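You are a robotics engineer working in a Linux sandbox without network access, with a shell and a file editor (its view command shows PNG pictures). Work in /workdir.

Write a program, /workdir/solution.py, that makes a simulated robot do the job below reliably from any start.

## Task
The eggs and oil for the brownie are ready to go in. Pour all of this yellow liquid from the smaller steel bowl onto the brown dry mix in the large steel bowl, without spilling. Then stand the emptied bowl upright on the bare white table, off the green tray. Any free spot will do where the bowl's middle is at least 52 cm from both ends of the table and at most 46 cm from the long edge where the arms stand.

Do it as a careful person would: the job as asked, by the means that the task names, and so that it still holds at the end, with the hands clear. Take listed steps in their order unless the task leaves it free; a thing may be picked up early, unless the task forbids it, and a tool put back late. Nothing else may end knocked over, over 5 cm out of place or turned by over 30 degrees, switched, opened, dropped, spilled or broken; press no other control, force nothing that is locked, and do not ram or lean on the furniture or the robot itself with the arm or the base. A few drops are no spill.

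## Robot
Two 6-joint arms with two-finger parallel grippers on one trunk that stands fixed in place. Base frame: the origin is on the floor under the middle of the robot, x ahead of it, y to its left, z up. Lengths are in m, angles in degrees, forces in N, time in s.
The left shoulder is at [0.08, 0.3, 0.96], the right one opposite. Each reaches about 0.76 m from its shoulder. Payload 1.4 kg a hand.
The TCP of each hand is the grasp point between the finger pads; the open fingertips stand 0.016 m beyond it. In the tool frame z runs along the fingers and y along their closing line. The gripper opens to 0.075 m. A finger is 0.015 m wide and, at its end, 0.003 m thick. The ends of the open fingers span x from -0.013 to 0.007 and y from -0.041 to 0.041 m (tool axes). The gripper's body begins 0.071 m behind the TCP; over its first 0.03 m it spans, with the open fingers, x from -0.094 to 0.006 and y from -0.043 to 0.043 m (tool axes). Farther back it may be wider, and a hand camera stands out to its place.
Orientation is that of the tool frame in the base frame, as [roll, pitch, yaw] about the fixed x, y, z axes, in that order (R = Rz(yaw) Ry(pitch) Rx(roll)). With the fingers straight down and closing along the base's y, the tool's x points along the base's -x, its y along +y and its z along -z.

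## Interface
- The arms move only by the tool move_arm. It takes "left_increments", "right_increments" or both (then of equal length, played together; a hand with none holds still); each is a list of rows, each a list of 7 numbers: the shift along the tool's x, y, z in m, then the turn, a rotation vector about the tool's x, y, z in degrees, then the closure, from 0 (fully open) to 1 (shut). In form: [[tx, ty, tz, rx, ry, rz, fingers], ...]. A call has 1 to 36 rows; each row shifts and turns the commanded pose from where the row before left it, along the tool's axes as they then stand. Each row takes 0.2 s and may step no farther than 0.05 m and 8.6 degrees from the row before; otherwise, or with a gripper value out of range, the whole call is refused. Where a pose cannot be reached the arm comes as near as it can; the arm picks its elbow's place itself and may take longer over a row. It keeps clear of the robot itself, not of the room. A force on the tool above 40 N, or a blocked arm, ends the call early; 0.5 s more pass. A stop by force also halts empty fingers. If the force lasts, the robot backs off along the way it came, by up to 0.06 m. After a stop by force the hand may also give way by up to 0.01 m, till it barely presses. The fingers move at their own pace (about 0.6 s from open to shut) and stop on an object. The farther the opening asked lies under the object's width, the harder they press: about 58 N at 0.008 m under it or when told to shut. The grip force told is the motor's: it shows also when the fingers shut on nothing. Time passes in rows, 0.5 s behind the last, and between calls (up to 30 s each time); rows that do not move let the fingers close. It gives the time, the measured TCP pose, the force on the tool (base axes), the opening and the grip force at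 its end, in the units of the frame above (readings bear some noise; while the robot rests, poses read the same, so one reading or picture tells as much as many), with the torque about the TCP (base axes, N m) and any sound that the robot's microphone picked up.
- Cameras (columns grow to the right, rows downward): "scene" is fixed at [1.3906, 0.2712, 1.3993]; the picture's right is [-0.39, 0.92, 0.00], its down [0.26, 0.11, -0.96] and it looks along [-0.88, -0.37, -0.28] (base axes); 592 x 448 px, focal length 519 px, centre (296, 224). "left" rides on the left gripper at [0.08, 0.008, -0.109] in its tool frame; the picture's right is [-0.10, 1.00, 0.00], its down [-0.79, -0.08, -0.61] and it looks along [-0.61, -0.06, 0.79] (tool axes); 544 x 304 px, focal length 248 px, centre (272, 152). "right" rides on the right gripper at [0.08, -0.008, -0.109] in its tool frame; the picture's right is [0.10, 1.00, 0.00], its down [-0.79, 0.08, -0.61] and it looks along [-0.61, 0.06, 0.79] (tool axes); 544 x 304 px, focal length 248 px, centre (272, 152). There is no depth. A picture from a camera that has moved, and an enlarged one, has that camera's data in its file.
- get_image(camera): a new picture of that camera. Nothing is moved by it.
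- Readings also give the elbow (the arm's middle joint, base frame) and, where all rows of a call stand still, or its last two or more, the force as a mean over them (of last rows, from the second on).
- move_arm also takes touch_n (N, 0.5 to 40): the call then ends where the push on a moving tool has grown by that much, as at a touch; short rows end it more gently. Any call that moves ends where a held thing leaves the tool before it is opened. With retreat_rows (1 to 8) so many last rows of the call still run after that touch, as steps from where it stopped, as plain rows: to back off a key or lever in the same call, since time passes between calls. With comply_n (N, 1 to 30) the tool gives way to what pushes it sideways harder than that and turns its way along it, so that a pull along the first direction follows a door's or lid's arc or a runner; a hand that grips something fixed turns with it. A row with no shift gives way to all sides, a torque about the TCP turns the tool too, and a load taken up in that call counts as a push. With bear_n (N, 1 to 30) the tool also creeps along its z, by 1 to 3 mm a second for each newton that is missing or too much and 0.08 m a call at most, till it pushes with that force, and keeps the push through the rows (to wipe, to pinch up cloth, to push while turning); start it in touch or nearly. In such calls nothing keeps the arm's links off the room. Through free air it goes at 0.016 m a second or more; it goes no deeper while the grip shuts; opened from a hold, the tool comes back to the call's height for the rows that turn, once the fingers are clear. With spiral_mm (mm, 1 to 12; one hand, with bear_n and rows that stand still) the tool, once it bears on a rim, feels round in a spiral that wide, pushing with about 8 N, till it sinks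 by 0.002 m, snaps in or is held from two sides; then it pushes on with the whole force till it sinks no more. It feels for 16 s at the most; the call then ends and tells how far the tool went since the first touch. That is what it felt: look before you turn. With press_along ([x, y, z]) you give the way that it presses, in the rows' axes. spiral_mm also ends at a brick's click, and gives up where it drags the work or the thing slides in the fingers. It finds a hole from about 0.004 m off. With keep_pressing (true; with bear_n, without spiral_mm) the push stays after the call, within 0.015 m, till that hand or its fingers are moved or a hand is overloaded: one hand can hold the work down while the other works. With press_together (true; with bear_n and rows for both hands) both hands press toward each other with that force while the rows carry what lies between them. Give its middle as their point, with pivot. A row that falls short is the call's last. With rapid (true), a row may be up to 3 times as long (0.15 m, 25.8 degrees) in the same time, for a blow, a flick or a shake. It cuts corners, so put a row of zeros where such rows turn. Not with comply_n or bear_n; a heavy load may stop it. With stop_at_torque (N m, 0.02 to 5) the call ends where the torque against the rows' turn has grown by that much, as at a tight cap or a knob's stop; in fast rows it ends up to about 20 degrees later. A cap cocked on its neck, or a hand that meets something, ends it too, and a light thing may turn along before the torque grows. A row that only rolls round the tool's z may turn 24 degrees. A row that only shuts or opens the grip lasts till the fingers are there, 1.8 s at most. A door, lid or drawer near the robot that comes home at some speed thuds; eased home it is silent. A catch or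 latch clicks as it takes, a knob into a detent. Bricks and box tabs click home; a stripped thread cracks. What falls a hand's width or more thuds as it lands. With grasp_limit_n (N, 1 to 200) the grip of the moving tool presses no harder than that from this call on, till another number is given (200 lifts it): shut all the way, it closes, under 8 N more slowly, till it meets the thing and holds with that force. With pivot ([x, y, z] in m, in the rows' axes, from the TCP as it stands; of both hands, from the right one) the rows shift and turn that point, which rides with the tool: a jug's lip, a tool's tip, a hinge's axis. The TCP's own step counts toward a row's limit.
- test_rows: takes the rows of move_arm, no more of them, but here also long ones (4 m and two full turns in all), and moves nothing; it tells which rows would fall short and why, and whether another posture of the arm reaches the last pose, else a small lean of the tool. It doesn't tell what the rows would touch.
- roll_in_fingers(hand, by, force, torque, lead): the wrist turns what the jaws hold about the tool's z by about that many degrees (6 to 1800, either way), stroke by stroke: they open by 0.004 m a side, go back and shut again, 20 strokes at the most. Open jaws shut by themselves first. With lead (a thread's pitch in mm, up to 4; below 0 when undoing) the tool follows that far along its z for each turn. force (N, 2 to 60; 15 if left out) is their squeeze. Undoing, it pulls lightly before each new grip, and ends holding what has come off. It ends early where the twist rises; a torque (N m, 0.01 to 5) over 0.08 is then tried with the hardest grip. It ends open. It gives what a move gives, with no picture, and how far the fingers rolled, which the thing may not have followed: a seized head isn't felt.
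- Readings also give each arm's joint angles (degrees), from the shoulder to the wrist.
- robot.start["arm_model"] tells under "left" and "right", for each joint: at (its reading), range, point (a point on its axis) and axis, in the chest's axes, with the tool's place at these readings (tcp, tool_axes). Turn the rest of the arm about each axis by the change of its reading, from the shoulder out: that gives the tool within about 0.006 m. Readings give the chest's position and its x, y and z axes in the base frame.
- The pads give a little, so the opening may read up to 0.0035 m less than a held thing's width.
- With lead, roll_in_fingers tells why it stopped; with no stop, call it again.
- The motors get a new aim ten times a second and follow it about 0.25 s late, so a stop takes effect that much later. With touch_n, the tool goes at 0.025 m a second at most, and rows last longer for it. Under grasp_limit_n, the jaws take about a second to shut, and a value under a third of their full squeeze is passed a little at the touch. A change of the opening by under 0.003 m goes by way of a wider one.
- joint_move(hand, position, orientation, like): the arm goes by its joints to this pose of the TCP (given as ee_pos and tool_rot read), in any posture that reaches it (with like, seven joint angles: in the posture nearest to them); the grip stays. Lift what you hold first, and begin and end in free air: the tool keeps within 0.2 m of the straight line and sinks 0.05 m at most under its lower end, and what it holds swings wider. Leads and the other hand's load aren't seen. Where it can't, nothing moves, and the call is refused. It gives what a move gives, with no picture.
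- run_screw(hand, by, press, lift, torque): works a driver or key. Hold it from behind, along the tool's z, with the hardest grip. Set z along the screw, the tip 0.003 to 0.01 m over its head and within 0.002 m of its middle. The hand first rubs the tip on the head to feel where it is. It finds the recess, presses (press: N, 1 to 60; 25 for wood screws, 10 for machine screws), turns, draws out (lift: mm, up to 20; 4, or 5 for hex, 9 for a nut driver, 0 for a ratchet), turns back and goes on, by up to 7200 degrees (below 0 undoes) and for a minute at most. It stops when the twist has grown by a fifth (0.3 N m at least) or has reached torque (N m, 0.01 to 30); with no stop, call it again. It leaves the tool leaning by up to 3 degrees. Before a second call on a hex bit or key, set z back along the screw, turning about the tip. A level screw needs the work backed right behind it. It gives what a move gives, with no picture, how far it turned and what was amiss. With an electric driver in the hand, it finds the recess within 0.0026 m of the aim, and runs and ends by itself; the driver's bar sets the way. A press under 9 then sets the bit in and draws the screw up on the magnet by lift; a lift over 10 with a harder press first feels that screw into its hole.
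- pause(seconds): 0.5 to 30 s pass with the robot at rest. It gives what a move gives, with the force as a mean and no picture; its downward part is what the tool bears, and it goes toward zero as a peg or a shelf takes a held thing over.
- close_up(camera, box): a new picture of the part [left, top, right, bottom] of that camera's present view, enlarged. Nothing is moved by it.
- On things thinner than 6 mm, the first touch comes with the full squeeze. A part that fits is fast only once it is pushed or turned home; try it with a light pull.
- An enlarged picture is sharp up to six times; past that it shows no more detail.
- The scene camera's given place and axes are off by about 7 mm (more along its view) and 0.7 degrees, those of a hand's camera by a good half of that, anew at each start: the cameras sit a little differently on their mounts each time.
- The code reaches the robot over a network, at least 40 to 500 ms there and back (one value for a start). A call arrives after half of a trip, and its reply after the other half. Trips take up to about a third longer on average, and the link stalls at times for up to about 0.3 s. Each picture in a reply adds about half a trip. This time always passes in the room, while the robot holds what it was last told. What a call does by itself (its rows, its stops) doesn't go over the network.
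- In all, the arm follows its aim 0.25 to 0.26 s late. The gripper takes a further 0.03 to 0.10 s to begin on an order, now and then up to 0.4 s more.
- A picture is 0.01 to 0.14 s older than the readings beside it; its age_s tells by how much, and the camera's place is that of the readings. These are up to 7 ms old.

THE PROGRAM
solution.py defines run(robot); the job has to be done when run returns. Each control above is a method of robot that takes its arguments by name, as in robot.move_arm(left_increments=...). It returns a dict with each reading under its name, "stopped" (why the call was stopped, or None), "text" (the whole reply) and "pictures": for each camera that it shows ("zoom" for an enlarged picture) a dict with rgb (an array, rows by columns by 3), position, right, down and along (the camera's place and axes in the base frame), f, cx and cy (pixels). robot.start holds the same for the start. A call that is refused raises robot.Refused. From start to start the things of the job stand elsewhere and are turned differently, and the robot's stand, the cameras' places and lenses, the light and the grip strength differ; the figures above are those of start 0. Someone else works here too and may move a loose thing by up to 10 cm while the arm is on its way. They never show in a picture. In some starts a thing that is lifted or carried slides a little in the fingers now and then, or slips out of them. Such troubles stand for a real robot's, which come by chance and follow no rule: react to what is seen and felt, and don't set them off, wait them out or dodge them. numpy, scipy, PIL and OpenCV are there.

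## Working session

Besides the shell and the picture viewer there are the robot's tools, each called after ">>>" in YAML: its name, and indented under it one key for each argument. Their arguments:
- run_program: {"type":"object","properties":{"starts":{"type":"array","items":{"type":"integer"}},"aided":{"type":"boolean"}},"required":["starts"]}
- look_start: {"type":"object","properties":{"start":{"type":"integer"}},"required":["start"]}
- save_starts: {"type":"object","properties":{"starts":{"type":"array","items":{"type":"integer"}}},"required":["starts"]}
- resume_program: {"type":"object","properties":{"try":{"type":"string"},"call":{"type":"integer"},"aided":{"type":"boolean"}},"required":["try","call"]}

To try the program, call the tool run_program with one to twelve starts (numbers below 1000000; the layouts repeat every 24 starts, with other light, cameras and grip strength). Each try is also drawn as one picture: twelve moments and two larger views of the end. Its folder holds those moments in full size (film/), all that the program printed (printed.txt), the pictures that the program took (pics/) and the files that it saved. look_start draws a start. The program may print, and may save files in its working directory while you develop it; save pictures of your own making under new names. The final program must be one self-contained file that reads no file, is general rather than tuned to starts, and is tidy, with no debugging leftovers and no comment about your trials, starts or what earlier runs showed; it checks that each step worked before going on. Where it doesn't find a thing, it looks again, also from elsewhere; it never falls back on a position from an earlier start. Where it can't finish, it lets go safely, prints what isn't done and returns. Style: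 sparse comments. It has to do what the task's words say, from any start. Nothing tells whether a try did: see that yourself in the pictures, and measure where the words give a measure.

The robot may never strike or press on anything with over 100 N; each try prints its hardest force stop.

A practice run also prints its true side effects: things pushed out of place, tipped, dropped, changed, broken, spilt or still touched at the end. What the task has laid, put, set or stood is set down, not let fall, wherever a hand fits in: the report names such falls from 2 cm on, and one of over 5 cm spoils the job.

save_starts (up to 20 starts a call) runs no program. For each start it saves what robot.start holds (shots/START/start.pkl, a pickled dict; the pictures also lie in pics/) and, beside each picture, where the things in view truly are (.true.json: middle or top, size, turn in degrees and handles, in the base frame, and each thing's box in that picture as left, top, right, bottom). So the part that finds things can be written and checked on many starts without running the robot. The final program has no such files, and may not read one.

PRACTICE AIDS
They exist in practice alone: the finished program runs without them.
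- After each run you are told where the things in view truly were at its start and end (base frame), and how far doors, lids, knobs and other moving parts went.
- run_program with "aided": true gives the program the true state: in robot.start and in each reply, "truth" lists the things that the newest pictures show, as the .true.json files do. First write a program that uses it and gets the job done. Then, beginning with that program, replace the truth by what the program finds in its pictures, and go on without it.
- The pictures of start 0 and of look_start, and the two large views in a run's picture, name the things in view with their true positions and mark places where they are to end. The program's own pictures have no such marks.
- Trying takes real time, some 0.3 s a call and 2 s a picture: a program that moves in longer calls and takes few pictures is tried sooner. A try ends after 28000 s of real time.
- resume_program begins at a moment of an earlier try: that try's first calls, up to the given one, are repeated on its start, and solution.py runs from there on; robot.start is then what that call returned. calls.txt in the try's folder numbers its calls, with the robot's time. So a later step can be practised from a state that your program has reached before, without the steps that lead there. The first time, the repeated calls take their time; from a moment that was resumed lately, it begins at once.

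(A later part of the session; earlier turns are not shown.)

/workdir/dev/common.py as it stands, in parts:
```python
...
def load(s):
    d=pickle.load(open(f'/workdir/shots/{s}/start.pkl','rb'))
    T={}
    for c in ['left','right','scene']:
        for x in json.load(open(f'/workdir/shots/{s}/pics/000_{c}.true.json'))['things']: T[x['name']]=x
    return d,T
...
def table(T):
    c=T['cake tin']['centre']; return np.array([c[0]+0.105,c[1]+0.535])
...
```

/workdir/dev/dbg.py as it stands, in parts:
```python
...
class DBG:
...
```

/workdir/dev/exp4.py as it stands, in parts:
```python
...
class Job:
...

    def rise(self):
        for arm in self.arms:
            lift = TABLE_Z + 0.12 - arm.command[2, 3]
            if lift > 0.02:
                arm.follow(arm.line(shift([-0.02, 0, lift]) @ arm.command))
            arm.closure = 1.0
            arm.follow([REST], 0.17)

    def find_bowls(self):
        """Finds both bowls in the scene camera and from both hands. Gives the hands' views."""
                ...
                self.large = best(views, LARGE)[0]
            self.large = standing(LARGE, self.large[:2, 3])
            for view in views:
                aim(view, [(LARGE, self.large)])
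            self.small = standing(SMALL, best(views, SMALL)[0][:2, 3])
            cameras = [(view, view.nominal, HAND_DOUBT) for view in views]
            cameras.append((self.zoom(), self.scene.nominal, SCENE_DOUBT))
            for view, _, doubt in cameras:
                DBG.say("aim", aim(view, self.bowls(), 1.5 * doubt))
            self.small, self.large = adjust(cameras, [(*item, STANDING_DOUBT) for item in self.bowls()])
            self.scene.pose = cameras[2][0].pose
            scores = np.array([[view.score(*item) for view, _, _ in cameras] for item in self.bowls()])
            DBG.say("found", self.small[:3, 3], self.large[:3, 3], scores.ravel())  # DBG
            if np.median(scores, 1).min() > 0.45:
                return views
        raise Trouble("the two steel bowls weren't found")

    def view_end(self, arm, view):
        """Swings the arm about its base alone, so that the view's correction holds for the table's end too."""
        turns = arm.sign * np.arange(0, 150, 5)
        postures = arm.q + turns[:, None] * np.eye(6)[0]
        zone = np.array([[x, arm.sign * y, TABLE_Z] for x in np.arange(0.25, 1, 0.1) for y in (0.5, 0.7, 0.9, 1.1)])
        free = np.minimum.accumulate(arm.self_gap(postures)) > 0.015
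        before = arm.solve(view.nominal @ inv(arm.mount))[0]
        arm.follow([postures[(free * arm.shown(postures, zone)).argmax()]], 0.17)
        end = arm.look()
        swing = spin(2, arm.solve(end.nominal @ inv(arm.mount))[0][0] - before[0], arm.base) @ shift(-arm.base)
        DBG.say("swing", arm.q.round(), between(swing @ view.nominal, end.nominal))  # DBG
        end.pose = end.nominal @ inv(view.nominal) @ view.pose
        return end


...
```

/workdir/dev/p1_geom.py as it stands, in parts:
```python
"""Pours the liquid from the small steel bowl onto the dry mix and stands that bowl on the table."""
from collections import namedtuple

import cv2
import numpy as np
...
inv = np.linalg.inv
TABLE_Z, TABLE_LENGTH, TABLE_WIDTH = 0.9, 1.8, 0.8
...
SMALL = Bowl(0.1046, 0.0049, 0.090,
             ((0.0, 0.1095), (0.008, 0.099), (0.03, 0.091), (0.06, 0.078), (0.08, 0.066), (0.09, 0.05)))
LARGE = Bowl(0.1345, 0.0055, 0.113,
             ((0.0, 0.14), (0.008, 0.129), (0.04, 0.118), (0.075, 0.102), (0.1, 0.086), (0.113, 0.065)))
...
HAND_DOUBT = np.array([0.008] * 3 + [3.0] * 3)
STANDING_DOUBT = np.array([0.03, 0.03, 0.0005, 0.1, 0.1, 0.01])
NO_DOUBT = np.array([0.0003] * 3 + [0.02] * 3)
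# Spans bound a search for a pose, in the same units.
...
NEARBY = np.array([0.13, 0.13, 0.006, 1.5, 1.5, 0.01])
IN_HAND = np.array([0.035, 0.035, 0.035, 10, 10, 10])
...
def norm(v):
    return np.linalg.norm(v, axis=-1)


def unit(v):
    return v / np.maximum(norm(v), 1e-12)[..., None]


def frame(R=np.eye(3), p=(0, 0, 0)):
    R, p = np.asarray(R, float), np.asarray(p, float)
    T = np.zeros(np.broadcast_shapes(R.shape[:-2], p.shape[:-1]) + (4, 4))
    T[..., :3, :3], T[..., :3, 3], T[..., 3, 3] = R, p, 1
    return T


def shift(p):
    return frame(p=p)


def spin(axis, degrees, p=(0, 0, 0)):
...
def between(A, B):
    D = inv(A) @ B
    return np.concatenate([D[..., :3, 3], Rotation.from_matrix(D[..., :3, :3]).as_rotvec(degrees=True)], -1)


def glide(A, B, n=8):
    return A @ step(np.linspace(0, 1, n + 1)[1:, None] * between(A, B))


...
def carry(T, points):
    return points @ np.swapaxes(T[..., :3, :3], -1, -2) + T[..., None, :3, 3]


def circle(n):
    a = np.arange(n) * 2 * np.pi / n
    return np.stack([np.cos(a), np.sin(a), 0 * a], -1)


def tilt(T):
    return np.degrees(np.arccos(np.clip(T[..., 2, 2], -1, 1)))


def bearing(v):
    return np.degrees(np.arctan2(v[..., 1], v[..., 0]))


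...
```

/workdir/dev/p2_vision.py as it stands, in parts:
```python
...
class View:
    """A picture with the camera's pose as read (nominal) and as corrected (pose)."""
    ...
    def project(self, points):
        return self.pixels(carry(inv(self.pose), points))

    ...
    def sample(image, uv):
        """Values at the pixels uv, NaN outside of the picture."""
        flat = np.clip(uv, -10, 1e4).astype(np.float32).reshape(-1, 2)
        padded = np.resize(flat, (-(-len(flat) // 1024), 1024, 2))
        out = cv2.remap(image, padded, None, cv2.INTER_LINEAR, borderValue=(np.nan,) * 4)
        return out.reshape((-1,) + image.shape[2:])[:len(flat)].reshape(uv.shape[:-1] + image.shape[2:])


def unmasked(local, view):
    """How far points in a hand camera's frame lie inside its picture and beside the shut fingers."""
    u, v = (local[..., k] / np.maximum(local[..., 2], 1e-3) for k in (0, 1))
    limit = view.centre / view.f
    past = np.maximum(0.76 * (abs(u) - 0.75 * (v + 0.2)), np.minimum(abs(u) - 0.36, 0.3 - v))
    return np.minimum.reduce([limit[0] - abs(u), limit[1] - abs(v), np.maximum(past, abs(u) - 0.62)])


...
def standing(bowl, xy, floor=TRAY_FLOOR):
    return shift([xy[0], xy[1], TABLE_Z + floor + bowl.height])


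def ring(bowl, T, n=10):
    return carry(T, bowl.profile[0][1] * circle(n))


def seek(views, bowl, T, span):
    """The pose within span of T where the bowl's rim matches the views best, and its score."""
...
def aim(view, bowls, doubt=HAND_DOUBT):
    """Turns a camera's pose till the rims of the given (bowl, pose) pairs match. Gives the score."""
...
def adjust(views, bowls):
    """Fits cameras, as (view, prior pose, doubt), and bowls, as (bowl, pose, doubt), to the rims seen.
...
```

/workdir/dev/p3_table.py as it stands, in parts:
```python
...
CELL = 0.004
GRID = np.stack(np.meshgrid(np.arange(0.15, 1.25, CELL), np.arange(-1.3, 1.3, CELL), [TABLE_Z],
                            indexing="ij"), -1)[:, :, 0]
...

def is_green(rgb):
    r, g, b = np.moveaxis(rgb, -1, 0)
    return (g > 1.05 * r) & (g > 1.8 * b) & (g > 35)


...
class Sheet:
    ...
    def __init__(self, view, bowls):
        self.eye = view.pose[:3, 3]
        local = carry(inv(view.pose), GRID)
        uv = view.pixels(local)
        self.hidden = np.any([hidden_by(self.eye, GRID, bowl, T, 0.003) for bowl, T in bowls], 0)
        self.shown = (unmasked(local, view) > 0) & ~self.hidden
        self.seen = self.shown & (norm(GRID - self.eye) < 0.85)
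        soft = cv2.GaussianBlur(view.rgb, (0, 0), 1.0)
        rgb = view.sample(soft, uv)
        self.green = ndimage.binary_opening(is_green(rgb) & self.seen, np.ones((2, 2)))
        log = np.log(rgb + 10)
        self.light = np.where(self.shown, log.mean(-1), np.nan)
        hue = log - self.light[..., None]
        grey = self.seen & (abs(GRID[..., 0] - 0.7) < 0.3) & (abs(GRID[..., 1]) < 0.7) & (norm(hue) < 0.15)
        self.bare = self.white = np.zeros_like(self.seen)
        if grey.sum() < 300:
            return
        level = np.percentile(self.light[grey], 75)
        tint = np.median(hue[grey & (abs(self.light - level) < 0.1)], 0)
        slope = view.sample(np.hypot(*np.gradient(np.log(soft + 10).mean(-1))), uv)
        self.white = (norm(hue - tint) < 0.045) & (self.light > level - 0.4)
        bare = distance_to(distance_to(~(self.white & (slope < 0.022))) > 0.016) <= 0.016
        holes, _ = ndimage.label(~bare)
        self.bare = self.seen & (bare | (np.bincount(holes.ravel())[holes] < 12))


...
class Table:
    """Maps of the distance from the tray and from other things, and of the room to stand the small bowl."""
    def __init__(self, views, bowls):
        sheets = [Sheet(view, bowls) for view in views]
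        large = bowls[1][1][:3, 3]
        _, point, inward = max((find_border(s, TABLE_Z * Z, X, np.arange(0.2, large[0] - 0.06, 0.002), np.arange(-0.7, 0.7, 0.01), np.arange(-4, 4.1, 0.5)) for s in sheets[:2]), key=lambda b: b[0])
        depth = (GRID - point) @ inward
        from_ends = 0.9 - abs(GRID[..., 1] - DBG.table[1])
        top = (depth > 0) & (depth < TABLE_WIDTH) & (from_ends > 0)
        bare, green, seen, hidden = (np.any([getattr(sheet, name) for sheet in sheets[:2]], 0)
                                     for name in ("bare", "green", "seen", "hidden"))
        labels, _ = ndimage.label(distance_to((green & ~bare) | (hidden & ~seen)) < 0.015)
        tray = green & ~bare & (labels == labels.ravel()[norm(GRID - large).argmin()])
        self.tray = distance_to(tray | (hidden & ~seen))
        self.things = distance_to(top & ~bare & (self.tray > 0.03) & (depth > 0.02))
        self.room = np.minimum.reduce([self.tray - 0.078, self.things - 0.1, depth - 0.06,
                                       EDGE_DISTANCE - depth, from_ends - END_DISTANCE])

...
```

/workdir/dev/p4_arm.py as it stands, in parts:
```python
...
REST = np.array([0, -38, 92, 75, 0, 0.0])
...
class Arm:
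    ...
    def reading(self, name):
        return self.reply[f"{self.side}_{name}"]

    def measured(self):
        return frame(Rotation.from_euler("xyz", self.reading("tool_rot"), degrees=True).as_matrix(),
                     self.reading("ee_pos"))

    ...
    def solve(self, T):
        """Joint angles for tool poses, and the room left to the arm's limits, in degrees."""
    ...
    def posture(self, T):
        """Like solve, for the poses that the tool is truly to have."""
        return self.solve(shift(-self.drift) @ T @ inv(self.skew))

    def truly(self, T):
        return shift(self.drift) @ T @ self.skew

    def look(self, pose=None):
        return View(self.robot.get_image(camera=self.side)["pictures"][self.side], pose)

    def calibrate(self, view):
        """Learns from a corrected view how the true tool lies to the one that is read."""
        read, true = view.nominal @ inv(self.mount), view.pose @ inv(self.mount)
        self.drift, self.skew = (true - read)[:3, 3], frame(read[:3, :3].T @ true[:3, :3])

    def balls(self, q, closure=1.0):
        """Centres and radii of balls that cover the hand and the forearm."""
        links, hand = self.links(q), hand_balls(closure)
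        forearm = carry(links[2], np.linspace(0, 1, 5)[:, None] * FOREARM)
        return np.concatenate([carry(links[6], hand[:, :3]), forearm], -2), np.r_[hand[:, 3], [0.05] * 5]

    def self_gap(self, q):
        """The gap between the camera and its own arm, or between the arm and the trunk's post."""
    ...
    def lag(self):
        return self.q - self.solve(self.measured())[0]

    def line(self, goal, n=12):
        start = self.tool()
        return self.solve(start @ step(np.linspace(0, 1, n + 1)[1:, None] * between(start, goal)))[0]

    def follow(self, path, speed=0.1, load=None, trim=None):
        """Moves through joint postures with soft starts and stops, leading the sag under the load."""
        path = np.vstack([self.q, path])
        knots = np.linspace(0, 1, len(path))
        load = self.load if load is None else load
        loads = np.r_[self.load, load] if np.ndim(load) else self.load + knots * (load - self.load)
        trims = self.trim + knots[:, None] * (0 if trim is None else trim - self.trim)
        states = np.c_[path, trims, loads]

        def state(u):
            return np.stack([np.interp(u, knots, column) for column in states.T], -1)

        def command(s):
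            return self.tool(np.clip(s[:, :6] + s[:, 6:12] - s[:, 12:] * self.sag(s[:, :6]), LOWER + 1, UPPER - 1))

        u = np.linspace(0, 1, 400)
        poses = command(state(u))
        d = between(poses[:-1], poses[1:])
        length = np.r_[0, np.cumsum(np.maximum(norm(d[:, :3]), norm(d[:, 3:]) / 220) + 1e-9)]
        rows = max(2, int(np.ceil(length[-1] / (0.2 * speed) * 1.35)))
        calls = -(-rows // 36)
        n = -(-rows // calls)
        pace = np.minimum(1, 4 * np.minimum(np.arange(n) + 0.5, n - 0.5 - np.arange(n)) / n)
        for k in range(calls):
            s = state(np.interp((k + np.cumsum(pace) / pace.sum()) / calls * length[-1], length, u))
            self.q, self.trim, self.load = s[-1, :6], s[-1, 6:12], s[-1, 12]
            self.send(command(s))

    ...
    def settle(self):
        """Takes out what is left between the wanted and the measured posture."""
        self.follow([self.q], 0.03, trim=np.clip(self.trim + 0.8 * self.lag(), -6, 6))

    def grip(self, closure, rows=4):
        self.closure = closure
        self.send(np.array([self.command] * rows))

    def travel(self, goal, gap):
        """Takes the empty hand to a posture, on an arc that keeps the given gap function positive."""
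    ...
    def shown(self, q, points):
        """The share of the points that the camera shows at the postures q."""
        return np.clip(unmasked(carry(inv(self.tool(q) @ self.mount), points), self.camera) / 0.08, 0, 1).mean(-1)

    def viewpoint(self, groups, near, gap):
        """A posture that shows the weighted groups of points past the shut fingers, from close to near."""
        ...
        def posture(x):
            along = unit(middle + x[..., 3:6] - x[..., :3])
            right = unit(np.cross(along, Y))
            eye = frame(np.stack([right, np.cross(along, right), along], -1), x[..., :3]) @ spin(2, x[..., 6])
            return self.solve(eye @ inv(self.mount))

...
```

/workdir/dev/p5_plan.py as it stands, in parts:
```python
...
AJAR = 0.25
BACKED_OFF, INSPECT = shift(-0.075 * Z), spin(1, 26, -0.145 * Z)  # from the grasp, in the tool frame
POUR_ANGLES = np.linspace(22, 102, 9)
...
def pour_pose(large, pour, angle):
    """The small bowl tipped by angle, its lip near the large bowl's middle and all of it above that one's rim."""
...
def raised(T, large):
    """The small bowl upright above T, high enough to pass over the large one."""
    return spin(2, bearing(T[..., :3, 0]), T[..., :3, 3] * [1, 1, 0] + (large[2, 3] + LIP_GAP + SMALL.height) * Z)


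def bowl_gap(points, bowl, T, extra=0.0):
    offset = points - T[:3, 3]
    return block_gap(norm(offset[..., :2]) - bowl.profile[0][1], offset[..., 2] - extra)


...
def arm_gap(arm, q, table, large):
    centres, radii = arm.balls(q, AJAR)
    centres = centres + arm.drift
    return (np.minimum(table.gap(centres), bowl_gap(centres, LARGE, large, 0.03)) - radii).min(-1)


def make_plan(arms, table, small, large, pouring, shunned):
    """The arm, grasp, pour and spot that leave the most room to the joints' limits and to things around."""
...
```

View /tmp/a.png

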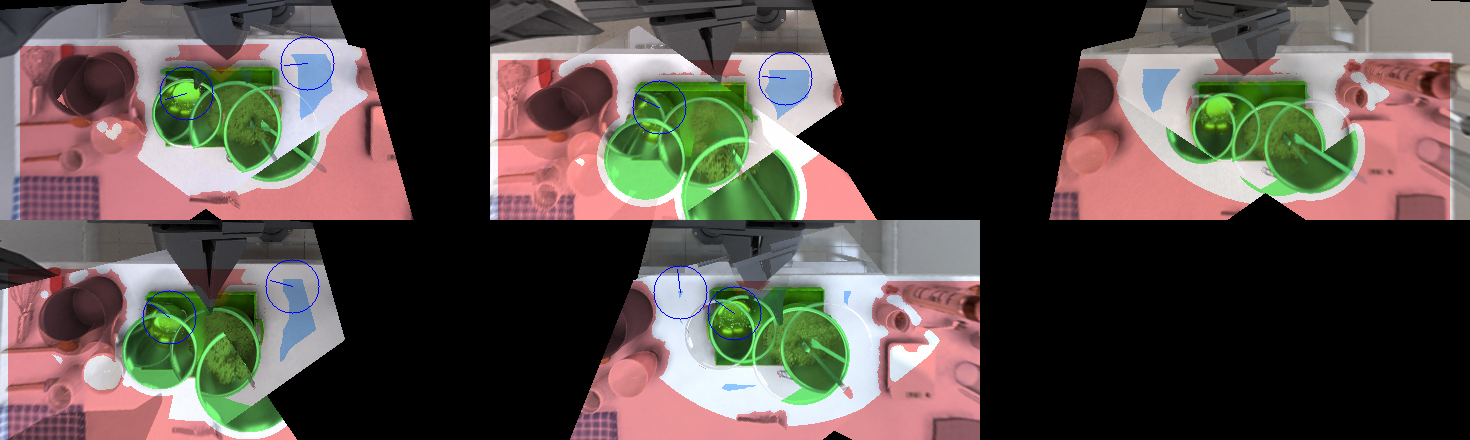

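```bash
cd /workdir/dev && cat > t8.py <<'E'
from common import *
import glob,sys
exec(''.join(open(f).read() for f in 'p1_geom.py dbg.py p2_vision.py p3_table.py p4_arm.py p5_plan.py'.split()))
class R: pass
def rect(P,c,hx,hy): return np.hypot(np.maximum(abs(P[...,0]-c[0])-hx,0),np.maximum(abs(P[...,1]-c[1])-hy,0))
def true_table(T):
    t=table(T);P=GRID[...,:2]-t;Tr=np.array(T['small mixing bowl']['centre'][:2])-t+[.037,.133]
    tb=Table.__new__(Table)
    tb.tray=np.minimum(rect(P,Tr,.15,.227),rect(P,Tr,.055,.255))
    tb.things=np.maximum(0,np.minimum.reduce([norm(P-c)-r for c,r in(((-.105,-.535),.115),((.078,-.447),.06),((-.1,.495),.055),((-.2,.47),.03),((-.18,.6),.06))]+[rect(P,(.115,.575),.11,.085)]))
    d=P[...,0]+.25
    tb.room=np.minimum.reduce([tb.tray-.078,tb.things-.1,d-.06,.46-d,.38-abs(P[...,1])])
    return tb
if __name__=='__main__':
  for s in range(24):
    r=R();r.start,T=load(s);tb=true_table(T)
    S,L=[standing(b,T[n+' mixing bowl']['centre']) for b,n in((SMALL,'small'),(LARGE,'large'))]
    arms=[Arm(r,'right'),Arm(r,'left')];O=[]
    DBG.say=lambda *a:O.append(a)
    try: p=make_plan(arms,tb,S,L,True,[])
    except Trouble as x: print(s,x);continue
    O.sort(key=lambda o:o[3].sum());print(s,S[:2,3],*O[0][1:-1],round(float(O[0][-1]),3),'| other',min(o[3].sum() for o in O if o[1]!=O[0][1]).round(2))
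E
python3 -W ignore t8.py
```

```text
0 [ 0.5   -0.161] right 54 [0.142 0.029 0.484] -120.0 [-135  110  130] [ 0.402 -0.352] -120.0 0.019 | other 1.76
1 [ 0.532 -0.23 ] right 54 [0.138 0.028 0.718] -120.0 [-135  110  130] [0.402 0.236] -100.0 0.022 | other inf
2 [ 0.486 -0.111] right 54 [0.139 0.044 1.107] -120.0 [-135  110  120] [ 0.438 -0.316] -120.0 0.008 | other 2.76
3 [ 0.442 -0.161] right 54 [0.158 0.026 0.785] -120.0 [-150  110  120] [ 0.714 -0.316] -140.0 0.022 | other 1.56
4 [ 0.487 -0.161] right 54 [0.145 0.03  0.513] -120.0 [-135  120  130] [ 0.402 -0.352] -120.0 0.018 | other 1.58
5 [ 0.532 -0.158] right 54 [0.136 0.058 0.082] -120.0 [-135  100  120] [ 0.438 -0.412] -120.0 0.058 | other inf
6 [ 0.532 -0.26 ] right 54 [0.137 0.027 0.532] -120.0 [-135  110  130] [0.414 0.224] -100.0 0.034 | other inf
7 [ 0.518 -0.011] left 54 [0.171 0.01  1.054] -170.0 [-150   70   80] [ 0.45  -0.208] 170.0 0.012 | other inf
8 [ 0.484 -0.161] right 54 [0.146 0.027 0.596] -120.0 [-135  120  130] [ 0.402 -0.352] -120.0 0.016 | other 1.54
9 [ 0.597 -0.211] right 54 [0.132 0.166 0.221] -120.0 [-135  100  110] [ 0.414 -0.388] -120.0 0.031 | other inf
10 [ 0.387 -0.161] right 54 [0.218 0.013 0.329] -110.0 [-150  120  130] [ 0.678 -0.304] -130.0 0.035 | other 0.97
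11 [ 0.582 -0.3  ] right 54 [0.133 0.029 0.44 ] -120.0 [-135  100  110] [0.462 0.176] -110.0 0.031 | other inf
12 [ 0.508 -0.211] right 54 [0.143 0.03  0.905] -120.0 [-135  110  130] [ 0.45  -0.412] -120.0 0.011 | other inf
13 [ 0.49  -0.161] right 54 [0.144 0.03  1.098] -120.0 [-135  110  140] [ 0.438 -0.364] -120.0 0.008 | other 2.06
14 [ 0.598 -0.211] right 54 [0.132 0.172 0.213] -120.0 [-135  100  110] [ 0.414 -0.388] -120.0 0.031 | other inf
15 [ 0.532 -0.269] right 54 [0.137 0.027 0.469] -120.0 [-135  110  130] [0.414 0.224] -100.0 0.034 | other inf
16 [ 0.532 -0.214] right 54 [0.138 0.029 0.854] -120.0 [-135  110  120] [0.402 0.248] -100.0 0.022 | other inf
17 [ 0.582 -0.031] left 54 [0.211 0.025 0.745] -170.0 [-150   60   70] [ 0.45 -0.22] 160.0 0.019 | other inf
18 [ 0.603 -0.161] right 54 [0.133 0.631 0.193] -120.0 [-135  100  110] [ 0.414 -0.34 ] -120.0 0.034 | other inf
19 [ 0.532 -0.218] right 54 [0.138 0.029 0.855] -120.0 [-135  110  120] [0.402 0.248] -100.0 0.022 | other inf
20 [ 0.464 -0.161] right 54 [0.15  0.028 0.696] -120.0 [-135  120  140] [ 0.402 -0.364] -120.0 0.014 | other 1.44
21 [ 0.582 -0.207] right 54 [0.132 0.099 1.333] -120.0 [-135  100  110] [0.45  0.248] -90.0 0.019 | other inf
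22 [ 0.532 -0.298] right 54 [0.136 0.027 0.294] -120.0 [-135  110  130] [0.426 0.212] -100.0 0.046 | other inf
23 [ 0.532 -0.23 ] right 54 [0.138 0.028 0.179] -120.0 [-135  110  130] [ 0.414 -0.436] -120.0 0.034 | other inf
```

```bash
cd /workdir/dev && python3 - <<'E'
s=open('p3_table.py').read()
s=s.replace('''        holes, _ = ndimage.label(~bare)
        self.bare = self.seen & (bare | (np.bincount(holes.ravel())[holes] < 12))
''','''        self.bare = self.seen & patches(~patches(~bare, 0.0006), 0.025)
''').replace('''def is_green(''','''def patches(mask, area):
    """The connected parts of the mask that are larger than area."""
    labels, _ = ndimage.label(mask)
    return mask & (np.bincount(labels.ravel())[labels] * CELL ** 2 > area)


def is_green(''').replace('for sheet in sheets[:2]], 0)','for sheet in sheets], 0)')
open('p3_table.py','w').write(s)
s=open('p4_arm.py').read()
a=s.index('    def line(');b=s.index('    def follow(')
s=s[:a]+'''    def line(self, goal):
        return self.posture(glide(self.truly(self.tool()), goal))[0]

'''+s[b:]
s=s.replace('''        self.follow([self.q], 0.03, trim=np.clip(self.trim + 0.8 * self.lag(), -6, 6))''','''        self.follow([self.q], 0.03, trim=self.retrim())''')
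s=s.replace('''    def line(''','''    def retrim(self):
        return np.clip(self.trim + 0.7 * self.lag(), -6, 6)

    def line(''')
open('p4_arm.py','w').write(s)
s=open('p1_geom.py').read()
s=s.replace("NO_DOUBT = np.array([0.0003] * 3 + [0.02] * 3)","KNOWN_DOUBT = np.array([0.001] * 3 + [0.1] * 3)")
open('p1_geom.py','w').write(s)

e=open('exp4.py').read()
a=e.index('    def rise(');b=e.index('    def view_end(')
job='''# ---------------------------------------------------------------- the job

FULL_WEIGHT, EMPTY_WEIGHT = 7.0, 3.0


class Upset(Trouble):
    """Something has changed, and the job has to be taken up anew."""


def aloft(arm):
    """A gap function that keeps an arm on its own side, and high or behind the table."""
    def gap(q):
        centres, radii = arm.balls(q)
        x, y, z = np.moveaxis(centres, -1, 0)
        return (np.minimum(np.maximum(z - TABLE_Z - 0.23, 0.25 - x), arm.sign * y - 0.03) - radii).min(-1)
    return gap


def inside_share(view, bowl, T, colour):
    """The share of the bowl's lower inside that shows in the given colour, or NaN if it can't be seen."""
    points = np.vstack([k * r * circle(24) - d * Z for d, r in bowl.profile[-2:] for k in (0.3, 0.6, 0.9)])
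    eye = (inv(T) @ view.pose)[:3, 3]
    crossing = points + (eye - points) * (points[:, 2:] / (points[:, 2:] - eye[2]))
    rgb = view.sample(view.rgb, view.project(carry(T, points)))
    seen = (eye[2] > 0) & (norm(crossing) < bowl.radius - 2 * bowl.flange) & np.isfinite(rgb[:, 0])
    seen &= unmasked(carry(inv(view.pose) @ T, points), view) > 0
    return colour(rgb[seen]).mean() if seen.sum() > 20 else np.nan


class Job:
    def __init__(self, robot):
        self.robot = robot
        self.arms = [Arm(robot, "right"), Arm(robot, "left")]
        self.arm, self.watcher = self.arms
        self.scene = self.eye = self.table = self.small = self.large = self.home = None
        self.hold = None  # the tool in the frame of the bowl, while it's held
        self.poured = False

    def bowls(self):
        return [(SMALL, self.small), (LARGE, self.large)]

    def zoom(self):
        uv = self.scene.project(np.vstack([ring(*item) for item in self.bowls()]))
        size = np.array(self.scene.rgb.shape[1::-1])
        low = np.clip(uv.min(0) - 35, 0, size - 100)
        high = np.clip(uv.max(0) + 35, low + 100, size)
        reply = self.robot.close_up(camera="scene", box=[*low.tolist(), *high.tolist()])
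        return View(reply["pictures"]["zoom"], self.scene.pose)

'''+e[a:b]+'''    def sweep(self, arm, view):
        """Swings the arm outward about its base alone, so that the view's correction holds for the new views."""
        postures = arm.q + arm.sign * np.arange(0, 150, 5)[:, None] * np.eye(6)[0]
        end = np.array([[x, arm.sign * y, TABLE_Z] for x in np.arange(0.25, 1, 0.1) for y in (0.5, 0.7, 0.9, 1.1)])
        free = np.minimum.accumulate(arm.self_gap(postures)) > 0.015
        last = (free * arm.shown(postures, end)).argmax()
        views = []
        for q in postures[[last // 2, last]]:
            arm.follow([q], 0.17)
            views.append(arm.look())
            views[-1].pose = views[-1].nominal @ inv(view.nominal) @ view.pose
        return views

    def survey(self):
        views = self.find_bowls()
        for arm, view in zip(self.arms, views[:]):
            arm.calibrate(view)
            views += self.sweep(arm, view)
        DBG.survey(self, views)  # DBG
        DBG.say("yellow", *[inside_share(v, SMALL, self.small, is_yellow) for v in views], "brown", *[inside_share(v, LARGE, self.large, is_brown) for v in views])  # DBG
        self.table = Table(views, self.bowls())

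    def route(self, plan):
        """The poses that the small bowl passes."""
        stops = [plan.pick, raised(plan.pick, self.large), raised(plan.spot, self.large), plan.spot]
        if plan.pour:
            tipped = pour_pose(self.large, plan.pour, POUR_ANGLES)
            stops[2:2] = tipped[[0, 4, 8, 0]]
        return np.concatenate([stops[:1]] + [glide(A, B, 4) for A, B in zip(stops, stops[1:])])

    def post_watcher(self, plan):
        """Sets the free hand where it sees the work and is out of its way."""
        arm, watcher = self.arm, self.watcher
        route = self.route(plan)
        tools = np.concatenate([route @ plan.grasp, route[[0, -1]] @ plan.grasp @ INSPECT])
        swept = cKDTree(np.vstack([*arm.balls(arm.posture(tools)[0])[0], *carry(route, 0.07 * circle(8))]))

        def gap(q):
            centres, radii = watcher.balls(q)
            return np.minimum(aloft(watcher)(q), (swept.query(centres)[0] - radii).min(-1) - 0.08)

        groups = [(ring(LARGE, self.large), 2), (ring(SMALL, plan.pick), 2), (ring(SMALL, plan.spot), 1),
                  (ring(SMALL, route[::2]).reshape(-1, 3), 3)]
        near = (self.large[:3, 3] + plan.pick[:3, 3]) / 2 + 0.45 * Z
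        watcher.closure = 1.0
        watcher.travel(watcher.viewpoint(groups, near, gap), aloft(watcher))
        view = watcher.look()
        aim(view, self.bowls())
        adjust([(view, view.nominal, HAND_DOUBT)], [(*item, KNOWN_DOUBT) for item in self.bowls()])
        self.eye = view.pose
        DBG.say("watcher", *[view.score(*item) for item in self.bowls()], np.array([watcher.shown(watcher.q, g) for g, _ in groups]))  # DBG

    def watch(self):
        return [self.watcher.look(self.eye), self.zoom()]

    def refresh(self):
        """Finds the standing bowls again. Gives how far they lie from where they were thought to be."""
        views, moved = self.watch(), 0.0
        found = []
        for bowl, T in self.bowls():
            new, score = locate(views, bowl, T, NEARBY)
            DBG.fit(self, "refresh", bowl, new, T, score, views)  # DBG
            if score < 0.3:
                raise Upset("a bowl is no longer where it stood")
            found.append(frame(T[:3, :3], new[:3, 3]))
            moved = max(moved, norm((new - T)[:3, 3]))
        if moved > 0.012:
            self.small, self.large = found
        return moved

    def gap(self, q):
        """The room round the empty working hand."""
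        (centres, radii), (others, other_radii) = self.arm.balls(q, AJAR), self.watcher.balls(self.watcher.q)
        apart = np.minimum((norm(centres[..., None, :] - others) - other_radii).min(-1) - 0.02,
                           bowl_gap(centres + self.arm.drift, SMALL, self.small))
        return np.minimum(arm_gap(self.arm, q, self.table, self.large), (apart - radii).min(-1))

    def pick(self, plan):
        arm, target = self.arm, plan.pick @ plan.grasp
        self.small = self.home = plan.pick
        arm.closure = AJAR
        arm.travel(arm.posture(target @ INSPECT)[0], self.gap)
        if self.refresh() > 0.012:
            raise Upset("a bowl was moved")
        view = arm.look()
        aim(view, self.bowls())
        adjust([(view, view.nominal, HAND_DOUBT)], [(SMALL, self.small, KNOWN_DOUBT / 3),
                                                     (LARGE, self.large, 3 * KNOWN_DOUBT)])
        DBG.say("before", arm.drift, between(np.eye(4), arm.skew)[3:].round(1))  # DBG
        arm.calibrate(view)
        DBG.say("inspect", arm.drift, between(np.eye(4), arm.skew)[3:].round(1), *[view.score(*item) for item in self.bowls()])  # DBG
        DBG.draw("inspect", [view], self.bowls())  # DBG
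        arm.follow(arm.line(target @ BACKED_OFF), 0.08)
        if self.refresh() > 0.012:
            raise Upset("a bowl was moved")
        arm.follow(arm.line(target), 0.05, trim=arm.retrim())
        arm.settle()
        if self.refresh() > 0.012:
            raise Upset("a bowl was moved")
        arm.grip(1.0, 6)
        if not 0.005 < arm.reading("width") < 0.015:
            raise Upset("the fingers missed the rim")
        self.hold = plan.grasp
        arm.load_at = (inv(plan.grasp) @ [0, 0, -0.06, 1])[:3]
        weight = EMPTY_WEIGHT if self.poured else FULL_WEIGHT
        away = unit((self.small - self.large)[:3, 3] * [1, 1, 0])
        rise = np.array([0.002, 0.008, 0.016, 0.03])
        poses = shift(rise[:, None] * (Z + 0.6 * away)) @ self.small
        self.bring(poses, 0.04, weight * np.array([0.6, 1, 1, 1]))
        self.bring(glide(self.small, raised(self.small, self.large)), 0.07)
        self.gauge()

    def bring(self, poses, speed, weight=None, trim=None):
        """Carries the held bowl through the poses."""
        self.arm.follow(self.arm.posture(poses @ self.hold)[0], speed, weight, trim)
        self.small = poses[-1]
        DBG.held(self)  # DBG
        if self.arm.reading("width") < 0.002:
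            raise Upset("the bowl slipped out of the fingers")

    def gauge(self):
        """Measures how the bowl really hangs in the fingers."""
        views = self.watch()
        tool = self.arm.truly(self.arm.measured())
        T, score = locate(views, SMALL, tool @ inv(self.hold), IN_HAND)
        DBG.fit(self, "gauge", SMALL, T, tool @ inv(self.hold), score, views)  # DBG
        if score > 0.3:
            hold = inv(T) @ tool
            self.hold = spin(2, bearing(self.hold[:3, 3]) - bearing(hold[:3, 3])) @ hold
        DBG.say("      hold", self.hold[:3, 3], self.hold[2, :3], "yellow", inside_share(views[0], SMALL, T, is_yellow))  # DBG
        return views

    def pour(self, plan):
        def poses(angles):
            return pour_pose(self.large, plan.pour, angles)

        arm = self.arm
        self.bring(glide(self.small, poses(POUR_ANGLES)[0]), 0.06, trim=arm.retrim())
        for angles in (POUR_ANGLES[:3], POUR_ANGLES[3:6], POUR_ANGLES[6:]):
            self.gauge()
            self.bring(poses(angles), 0.03, np.interp(angles, [40, 80], [FULL_WEIGHT, EMPTY_WEIGHT]), arm.retrim())
        self.gauge()
        self.robot.pause(seconds=8)
        self.gauge()
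        self.bring(poses(POUR_ANGLES[::-1]), 0.1)
        self.poured = True
        self.gauge()

    def set_down(self, spot):
        arm = self.arm
        self.bring(glide(self.small, raised(spot, self.large)), 0.1, trim=arm.retrim())
        self.gauge()
        self.bring(glide(raised(spot, self.large), shift(0.05 * Z) @ spot), 0.07, trim=arm.retrim())
        self.gauge()
        self.bring(glide(shift(0.05 * Z) @ spot, shift(0.004 * Z) @ spot), 0.04, trim=arm.retrim())
        self.bring(glide(self.small, shift(-0.004 * Z) @ spot), 0.02, 0.0)
        self.small = spot
        self.let_go()

    def let_go(self):
        arm = self.arm
        self.hold = None
        arm.grip(AJAR, 5)
        here = arm.truly(arm.tool())
        arm.follow(arm.posture(np.r_[glide(here, here @ BACKED_OFF), glide(here @ BACKED_OFF, here @ INSPECT)])[0],
                   0.08, 0.0, np.zeros(6))

    def work(self):
        self.rise()
        self.survey()
        for _ in range(3):
            plan = make_plan(self.arms, self.table, self.small, self.large, not self.poured, [])
            self.arm, self.watcher = sorted(self.arms, key=lambda arm: arm is not plan.arm)
            try:
                self.post_watcher(plan)
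                self.pick(plan)
                self.pour(plan)
                self.set_down(plan.spot)
                self.refresh()
                break
            except Upset as why:
                print(why)
                if self.hold is not None:
                    self.watch()
                    return
        self.arm.travel(REST, self.gap)


def run(robot):
    robot = DBG.wrap(robot)  # DBG
    try:
        Job(robot).work()
    except Trouble as why:
        print("Not done:", why)
    finally:  # DBG
        DBG.save()  # DBG
'''
job=job.replace('DBG.say("aim", aim(view, self.bowls(), 1.5 * doubt))','aim(view, self.bowls(), 1.5 * doubt)')
open('p6_job.py','w').write(job)
s=open('p2_vision.py').read()
s+='''def locate(views, bowl, T, span):
    """Like seek, with a fine fit. The views stay as they are."""
    T, _ = seek(views, bowl, T, span)
    views = [copy(view) for view in views]
    T, = adjust([(view, view.pose, KNOWN_DOUBT) for view in views], [(bowl, T, span / 3)])
    return T, np.mean([view.score(bowl, T) for view in views])


'''
open('p2_vision.py','w').write(s)
s=open('p1_geom.py').read()
s=s.replace("from collections import namedtuple\n","from collections import namedtuple\nfrom copy import copy\n")
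open('p1_geom.py','w').write(s)
E
cat > dbg.py <<'E'
import pickle, time
np.set_printoptions(precision=3, suppress=True, linewidth=200)
class DBG:
    log = []
    truth = {}
    n = 0
    off = np.zeros(3)
    t0 = time.process_time()
    @staticmethod
    def wrap(robot):
        class W:
            start = robot.start; Refused = robot.Refused
            def __getattr__(self, k):
                def f(**kw):
                    r = getattr(robot, k)(**kw); DBG.n += 1; DBG.note(r); return r
                return f
        DBG.keep('start', start=robot.start); DBG.note(robot.start)
        return W()
    @staticmethod
    def note(r):
        for x in r.get('truth', []):
            o = DBG.truth.get(x['name'])
            if o and 'centre' in x and 'ring' not in x['name'] and not (x['name'].startswith('small') and DBG.holding) and norm(np.array(o['centre']) - x['centre']) > 0.004:
                print('  !! moved', DBG.n, x['name'], o['centre'], x['centre'], x.get('yaw'), x.get('tilt'))
            DBG.truth[x['name']] = x
            if x['name'] == 'cake tin': DBG.table = np.array(x['centre'][:2]) + [.105, .535]
    holding = False
    @staticmethod
    def say(*a):
        print(*[round(float(x), 3) if isinstance(x, (float, np.floating)) else x for x in a])
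    @staticmethod
    def keep(kind, **kw):
        DBG.log.append(dict(kind=kind, n=DBG.n, **kw))
    @staticmethod
    def pack(v):
        return dict(rgb=v.rgb.astype('u1'), f=v.f, centre=v.centre, nominal=v.nominal, pose=v.pose)
    @staticmethod
    def survey(job, views):
        DBG.keep('survey', views=[DBG.pack(v) for v in views], small=job.small, large=job.large, scene=DBG.pack(job.scene))
        if 'large mixing bowl' in DBG.truth:
            DBG.off[:2] = (job.large[:2, 3] - DBG.truth['large mixing bowl']['centre'][:2] + job.small[:2, 3] - DBG.truth['small mixing bowl']['centre'][:2]) / 2
    @staticmethod
    def err(bowl, T):
        t = DBG.truth.get('small mixing bowl' if bowl is SMALL else 'large mixing bowl')
        if not t: return ''
        return 'TRUE-this %s tilt %.0f/%.0f' % (((t['centre'] + DBG.off - (T @ [0, 0, -.044 if bowl is SMALL else -.056, 1])[:3]) * 1000).round(), t['tilt'], tilt(T))
    @staticmethod
    def held(job):
        print('      held', DBG.err(SMALL, job.small), 'room', job.arm.solve(job.arm.command)[1].round())
    @staticmethod
    def draw(tag, views, bowls):
        DBG.keep('draw', tag=tag, views=[DBG.pack(v) for v in views], bowls=[(b is SMALL, T) for b, T in bowls], truth=dict(DBG.truth))
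    @staticmethod
    def fit(job, tag, bowl, T, old, score, views):
        print('    ', DBG.n, tag, 'S' if bowl is SMALL else 'L', 'd', ((T - old)[:3, 3] * 1000).round(), tilt(inv(old) @ T).round(1), 'sc %.2f' % score, np.array([v.score(bowl, T) for v in views]).round(2), DBG.err(bowl, T))
        if bowl is SMALL: DBG.draw(tag, views, [(bowl, T), (LARGE, job.large)])
    @staticmethod
    def move(arm, n):
        r = arm.reply; M = arm.measured(); D = arm.tool()
        DBG.holding = 0.003 < arm.reading('width') < 0.03
        DBG.keep('move', side=arm.side, q=arm.q.copy(), cmd=arm.command, meas=M, load=arm.load, load_at=arm.load_at, trim=arm.trim.copy(), reply={k: v for k, v in r.items() if k != 'pictures'})
        ex = [l for l in r['text'].split('\n') if not l.startswith(('left_', 'right_', 'chest', 'clock')) and 'joints allow' not in l]
        if arm.reading('width') > 0.001 or ex or r['stopped'] or arm.load:
            print('  ', DBG.n, arm.side[0], n, 't', r['clock'], 'e', ((M - D)[:3, 3] * 1000).round(), 'lag', arm.lag().round(1), 'ld %.1f' % arm.load,
              'w', arm.reading('width'), round(arm.reading('finger_force')), r['stopped'] or '', ex or '')
    @staticmethod
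    def save():
        pickle.dump(DBG.log, open('log.pkl', 'wb'))
        print('cpu', round(time.process_time() - DBG.t0))
        print(' ' * 2500)
E
cat > build.sh <<'E'
cd /workdir/dev && cat p1_geom.py dbg.py p2_vision.py p3_table.py p4_arm.py p5_plan.py p6_job.py > ../solution.py && python3 -c "exec(open('../solution.py').read())" && (python3 -m pyflakes ../solution.py 2>/dev/null; true)
E
bash build.sh; wc ../solution.py
```

```text
 1085  6201 50798 ../solution.py
```

>>> run_program:
  starts: [0,22]
  aided: true

```text
start 0: the program crashed; ended at 6 s after 3 calls; force stops 0; side effects: none; picture: runs/008_start0/film.png
truly, at the start (base frame, m): small mixing bowl middle [0.5, -0.161, 0.95], turned 90.0 degrees; large mixing bowl middle [0.54, 0.084, 0.961], turned 90.0 degrees; white table top [0.57, -0.05, 0.9], turned 90.0 degrees; hazelnut dish middle [0.47, 0.445, 0.923], turned 90.0 degrees; cocoa tin middle [0.39, 0.55, 0.963], turned 75.0 degrees; cake tin middle [0.465, -0.585, 0.937], turned 90.0 degrees; fork middle [0.592, 0.143, 0.98], turned -111.0 degrees; silicone spatula middle [0.465, -0.745, 0.906], turned -178.0 degrees; small hanging ring middle [0.421, -0.099, 0.965], turned to 90.0 degrees (shut 8.0, open 100.0); serving tray middle [0.537, -0.028, 0.915], turned 90.0 degrees; cereal bowl middle [0.648, -0.497, 0.931], turned 90.0 degrees; spoon middle [0.515, 0.65, 0.909], turned 98.0 degrees
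truly, at the end (base frame, m): small mixing bowl middle [0.5, -0.161, 0.95], turned 90.0 degrees; large mixing bowl middle [0.54, 0.084, 0.961], turned 90.0 degrees; white table top [0.57, -0.05, 0.9], turned 90.0 degrees; small hanging ring middle [0.421, -0.099, 0.965], turned to 90.0 degrees (shut 8.0, open 100.0); cocoa tin middle [0.39, 0.55, 0.963], turned 75.0 degrees; hazelnut dish middle [0.47, 0.445, 0.923], turned 90.0 degrees; fork middle [0.592, 0.143, 0.98], turned -111.0 degrees
truly, parts that move: small hanging ring turns from 8 (shut) to 100 (open) degrees: 90 at the start, 90 to 90 on the way, 90 at the end
                                                                                                                                                                                                                                                                                                                                                                                                                                                                                                                                                                                                                                                                                                                                                                                                                                                                                                                                                                                                                                                                                                                                                                                                                                                                                                                                                                                                                                                                                                                                                                                                                                                                                                                                                                                                                               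                                                                                                            
Traceback (most recent call last):
  File "solution.py", line 1081, in run
    Job(robot).work()
    ~~~~~~~~~~~~~~~^^
  File "solution.py", line 1059, in work
    self.survey()
    ~~~~~~~~~~~^^
  File "solution.py", line 904, in survey
    views = self.find_bowls()
  File "solution.py", line 869, in find_bowls
    gap = self.aloft(arm)
          ^^^^^^^^^^
AttributeError: 'Job' object has no attribute 'aloft'

start 22: the program crashed; ended at 6 s after 3 calls; force stops 0; side effects: none; picture: runs/008_start22/film.png
truly, at the start (base frame, m): small mixing bowl middle [0.532, -0.298, 0.95], turned 90.0 degrees; large mixing bowl middle [0.572, -0.053, 0.961], turned 90.0 degrees; hazelnut dish middle [0.47, 0.445, 0.923], turned 90.0 degrees; lid middle [0.39, 0.55, 1.02], turned 75.0 degrees; cocoa tin middle [0.39, 0.55, 0.963], turned 75.0 degrees; cake tin middle [0.465, -0.585, 0.937], turned 90.0 degrees; silicone spatula middle [0.465, -0.745, 0.906], turned -178.0 degrees; cereal bowl middle [0.648, -0.497, 0.931], turned 90.0 degrees; fork middle [0.624, 0.006, 0.98], turned -111.0 degrees
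truly, at the end (base frame, m): small mixing bowl middle [0.532, -0.298, 0.95], turned 90.0 degrees; large mixing bowl middle [0.572, -0.053, 0.961], turned 90.0 degrees; small hanging ring middle [0.453, -0.236, 0.965], turned to 90.0 degrees (shut 8.0, open 100.0); lid middle [0.39, 0.55, 1.02], turned 75.0 degrees; cocoa tin middle [0.39, 0.55, 0.963], turned 75.0 degrees; hazelnut dish middle [0.47, 0.445, 0.923], turned 90.0 degrees; cake tin middle [0.465, -0.585, 0.937], turned 90.0 degrees
truly, parts that move: small hanging ring turns from 8 (shut) to 100 (open) degrees: 90 at the start, 90 to 90 on the way, 90 at the end
                                                                                                                                                                                                                                                                                                                                                                                                                                                                                                                                                                                                                                                                                                                                                                                                                                                                                                                                                                                                                                                                                                                                                                                                                                                                                                                                                                                                                                                                                                                                                                                                                                                                                                                                                                                                                            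                                                                                                               
Traceback (most recent call last):
  File "solution.py", line 1081, in run
    Job(robot).work()
    ~~~~~~~~~~~~~~~^^
  File "solution.py", line 1059, in work
    self.survey()
    ~~~~~~~~~~~^^
  File "solution.py", line 904, in survey
    views = self.find_bowls()
  File "solution.py", line 869, in find_bowls
    gap = self.aloft(arm)
          ^^^^^^^^^^
AttributeError: 'Job' object has no attribute 'aloft'
```

```bash
cd /workdir/dev && sed -i 's/self.aloft(arm)/aloft(arm)/' p6_job.py && bash build.sh
```

```text
(no output)
```

>>> run_program:
  starts: [0]
  aided: true

```text
start 0: the program ran to its end; ended at 156 s after 66 calls; force stops 0; side effects: none; picture: runs/009_start0/film.png
truly, at the start (base frame, m): small mixing bowl middle [0.5, -0.161, 0.95], turned 90.0 degrees; large mixing bowl middle [0.54, 0.084, 0.961], turned 90.0 degrees; white table top [0.57, -0.05, 0.9], turned 90.0 degrees; hazelnut dish middle [0.47, 0.445, 0.923], turned 90.0 degrees; cocoa tin middle [0.39, 0.55, 0.963], turned 75.0 degrees; cake tin middle [0.465, -0.585, 0.937], turned 90.0 degrees; fork middle [0.592, 0.143, 0.98], turned -111.0 degrees; silicone spatula middle [0.465, -0.745, 0.906], turned -178.0 degrees; small hanging ring middle [0.421, -0.099, 0.965], turned to 90.0 degrees (shut 8.0, open 100.0); serving tray middle [0.537, -0.028, 0.915], turned 90.0 degrees; cereal bowl middle [0.648, -0.497, 0.931], turned 90.0 degrees; spoon middle [0.515, 0.65, 0.909], turned 98.0 degrees
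truly, at the end (base frame, m): small mixing bowl middle [0.392, -0.377, 0.946], turned 93.0 degrees; large mixing bowl middle [0.54, 0.084, 0.961], turned 90.0 degrees; white table top [0.57, -0.05, 0.9], turned 90.0 degrees; small hanging ring middle [0.305, -0.317, 0.962], turned to 72.3 degrees (shut 8.0, open 100.0); cocoa tin middle [0.39, 0.55, 0.963], turned 75.0 degrees; hazelnut dish middle [0.47, 0.445, 0.923], turned 90.0 degrees; fork middle [0.591, 0.143, 0.98], turned -111.0 degrees
truly, parts that move: small hanging ring turns from 8 (shut) to 100 (open) degrees: 90 at the start, 10.7 to 90.5 on the way, 72.3 at the end; large hanging ring turns from 8 (shut) to 100 (open) degrees: 33.2 at the start, 33.2 to 34.1 on the way, 34.1 at the end; split ring turns from -70 (shut) to 70 (open) degrees: 0 at the start, 0 to 0 on the way, 0 at the end
```

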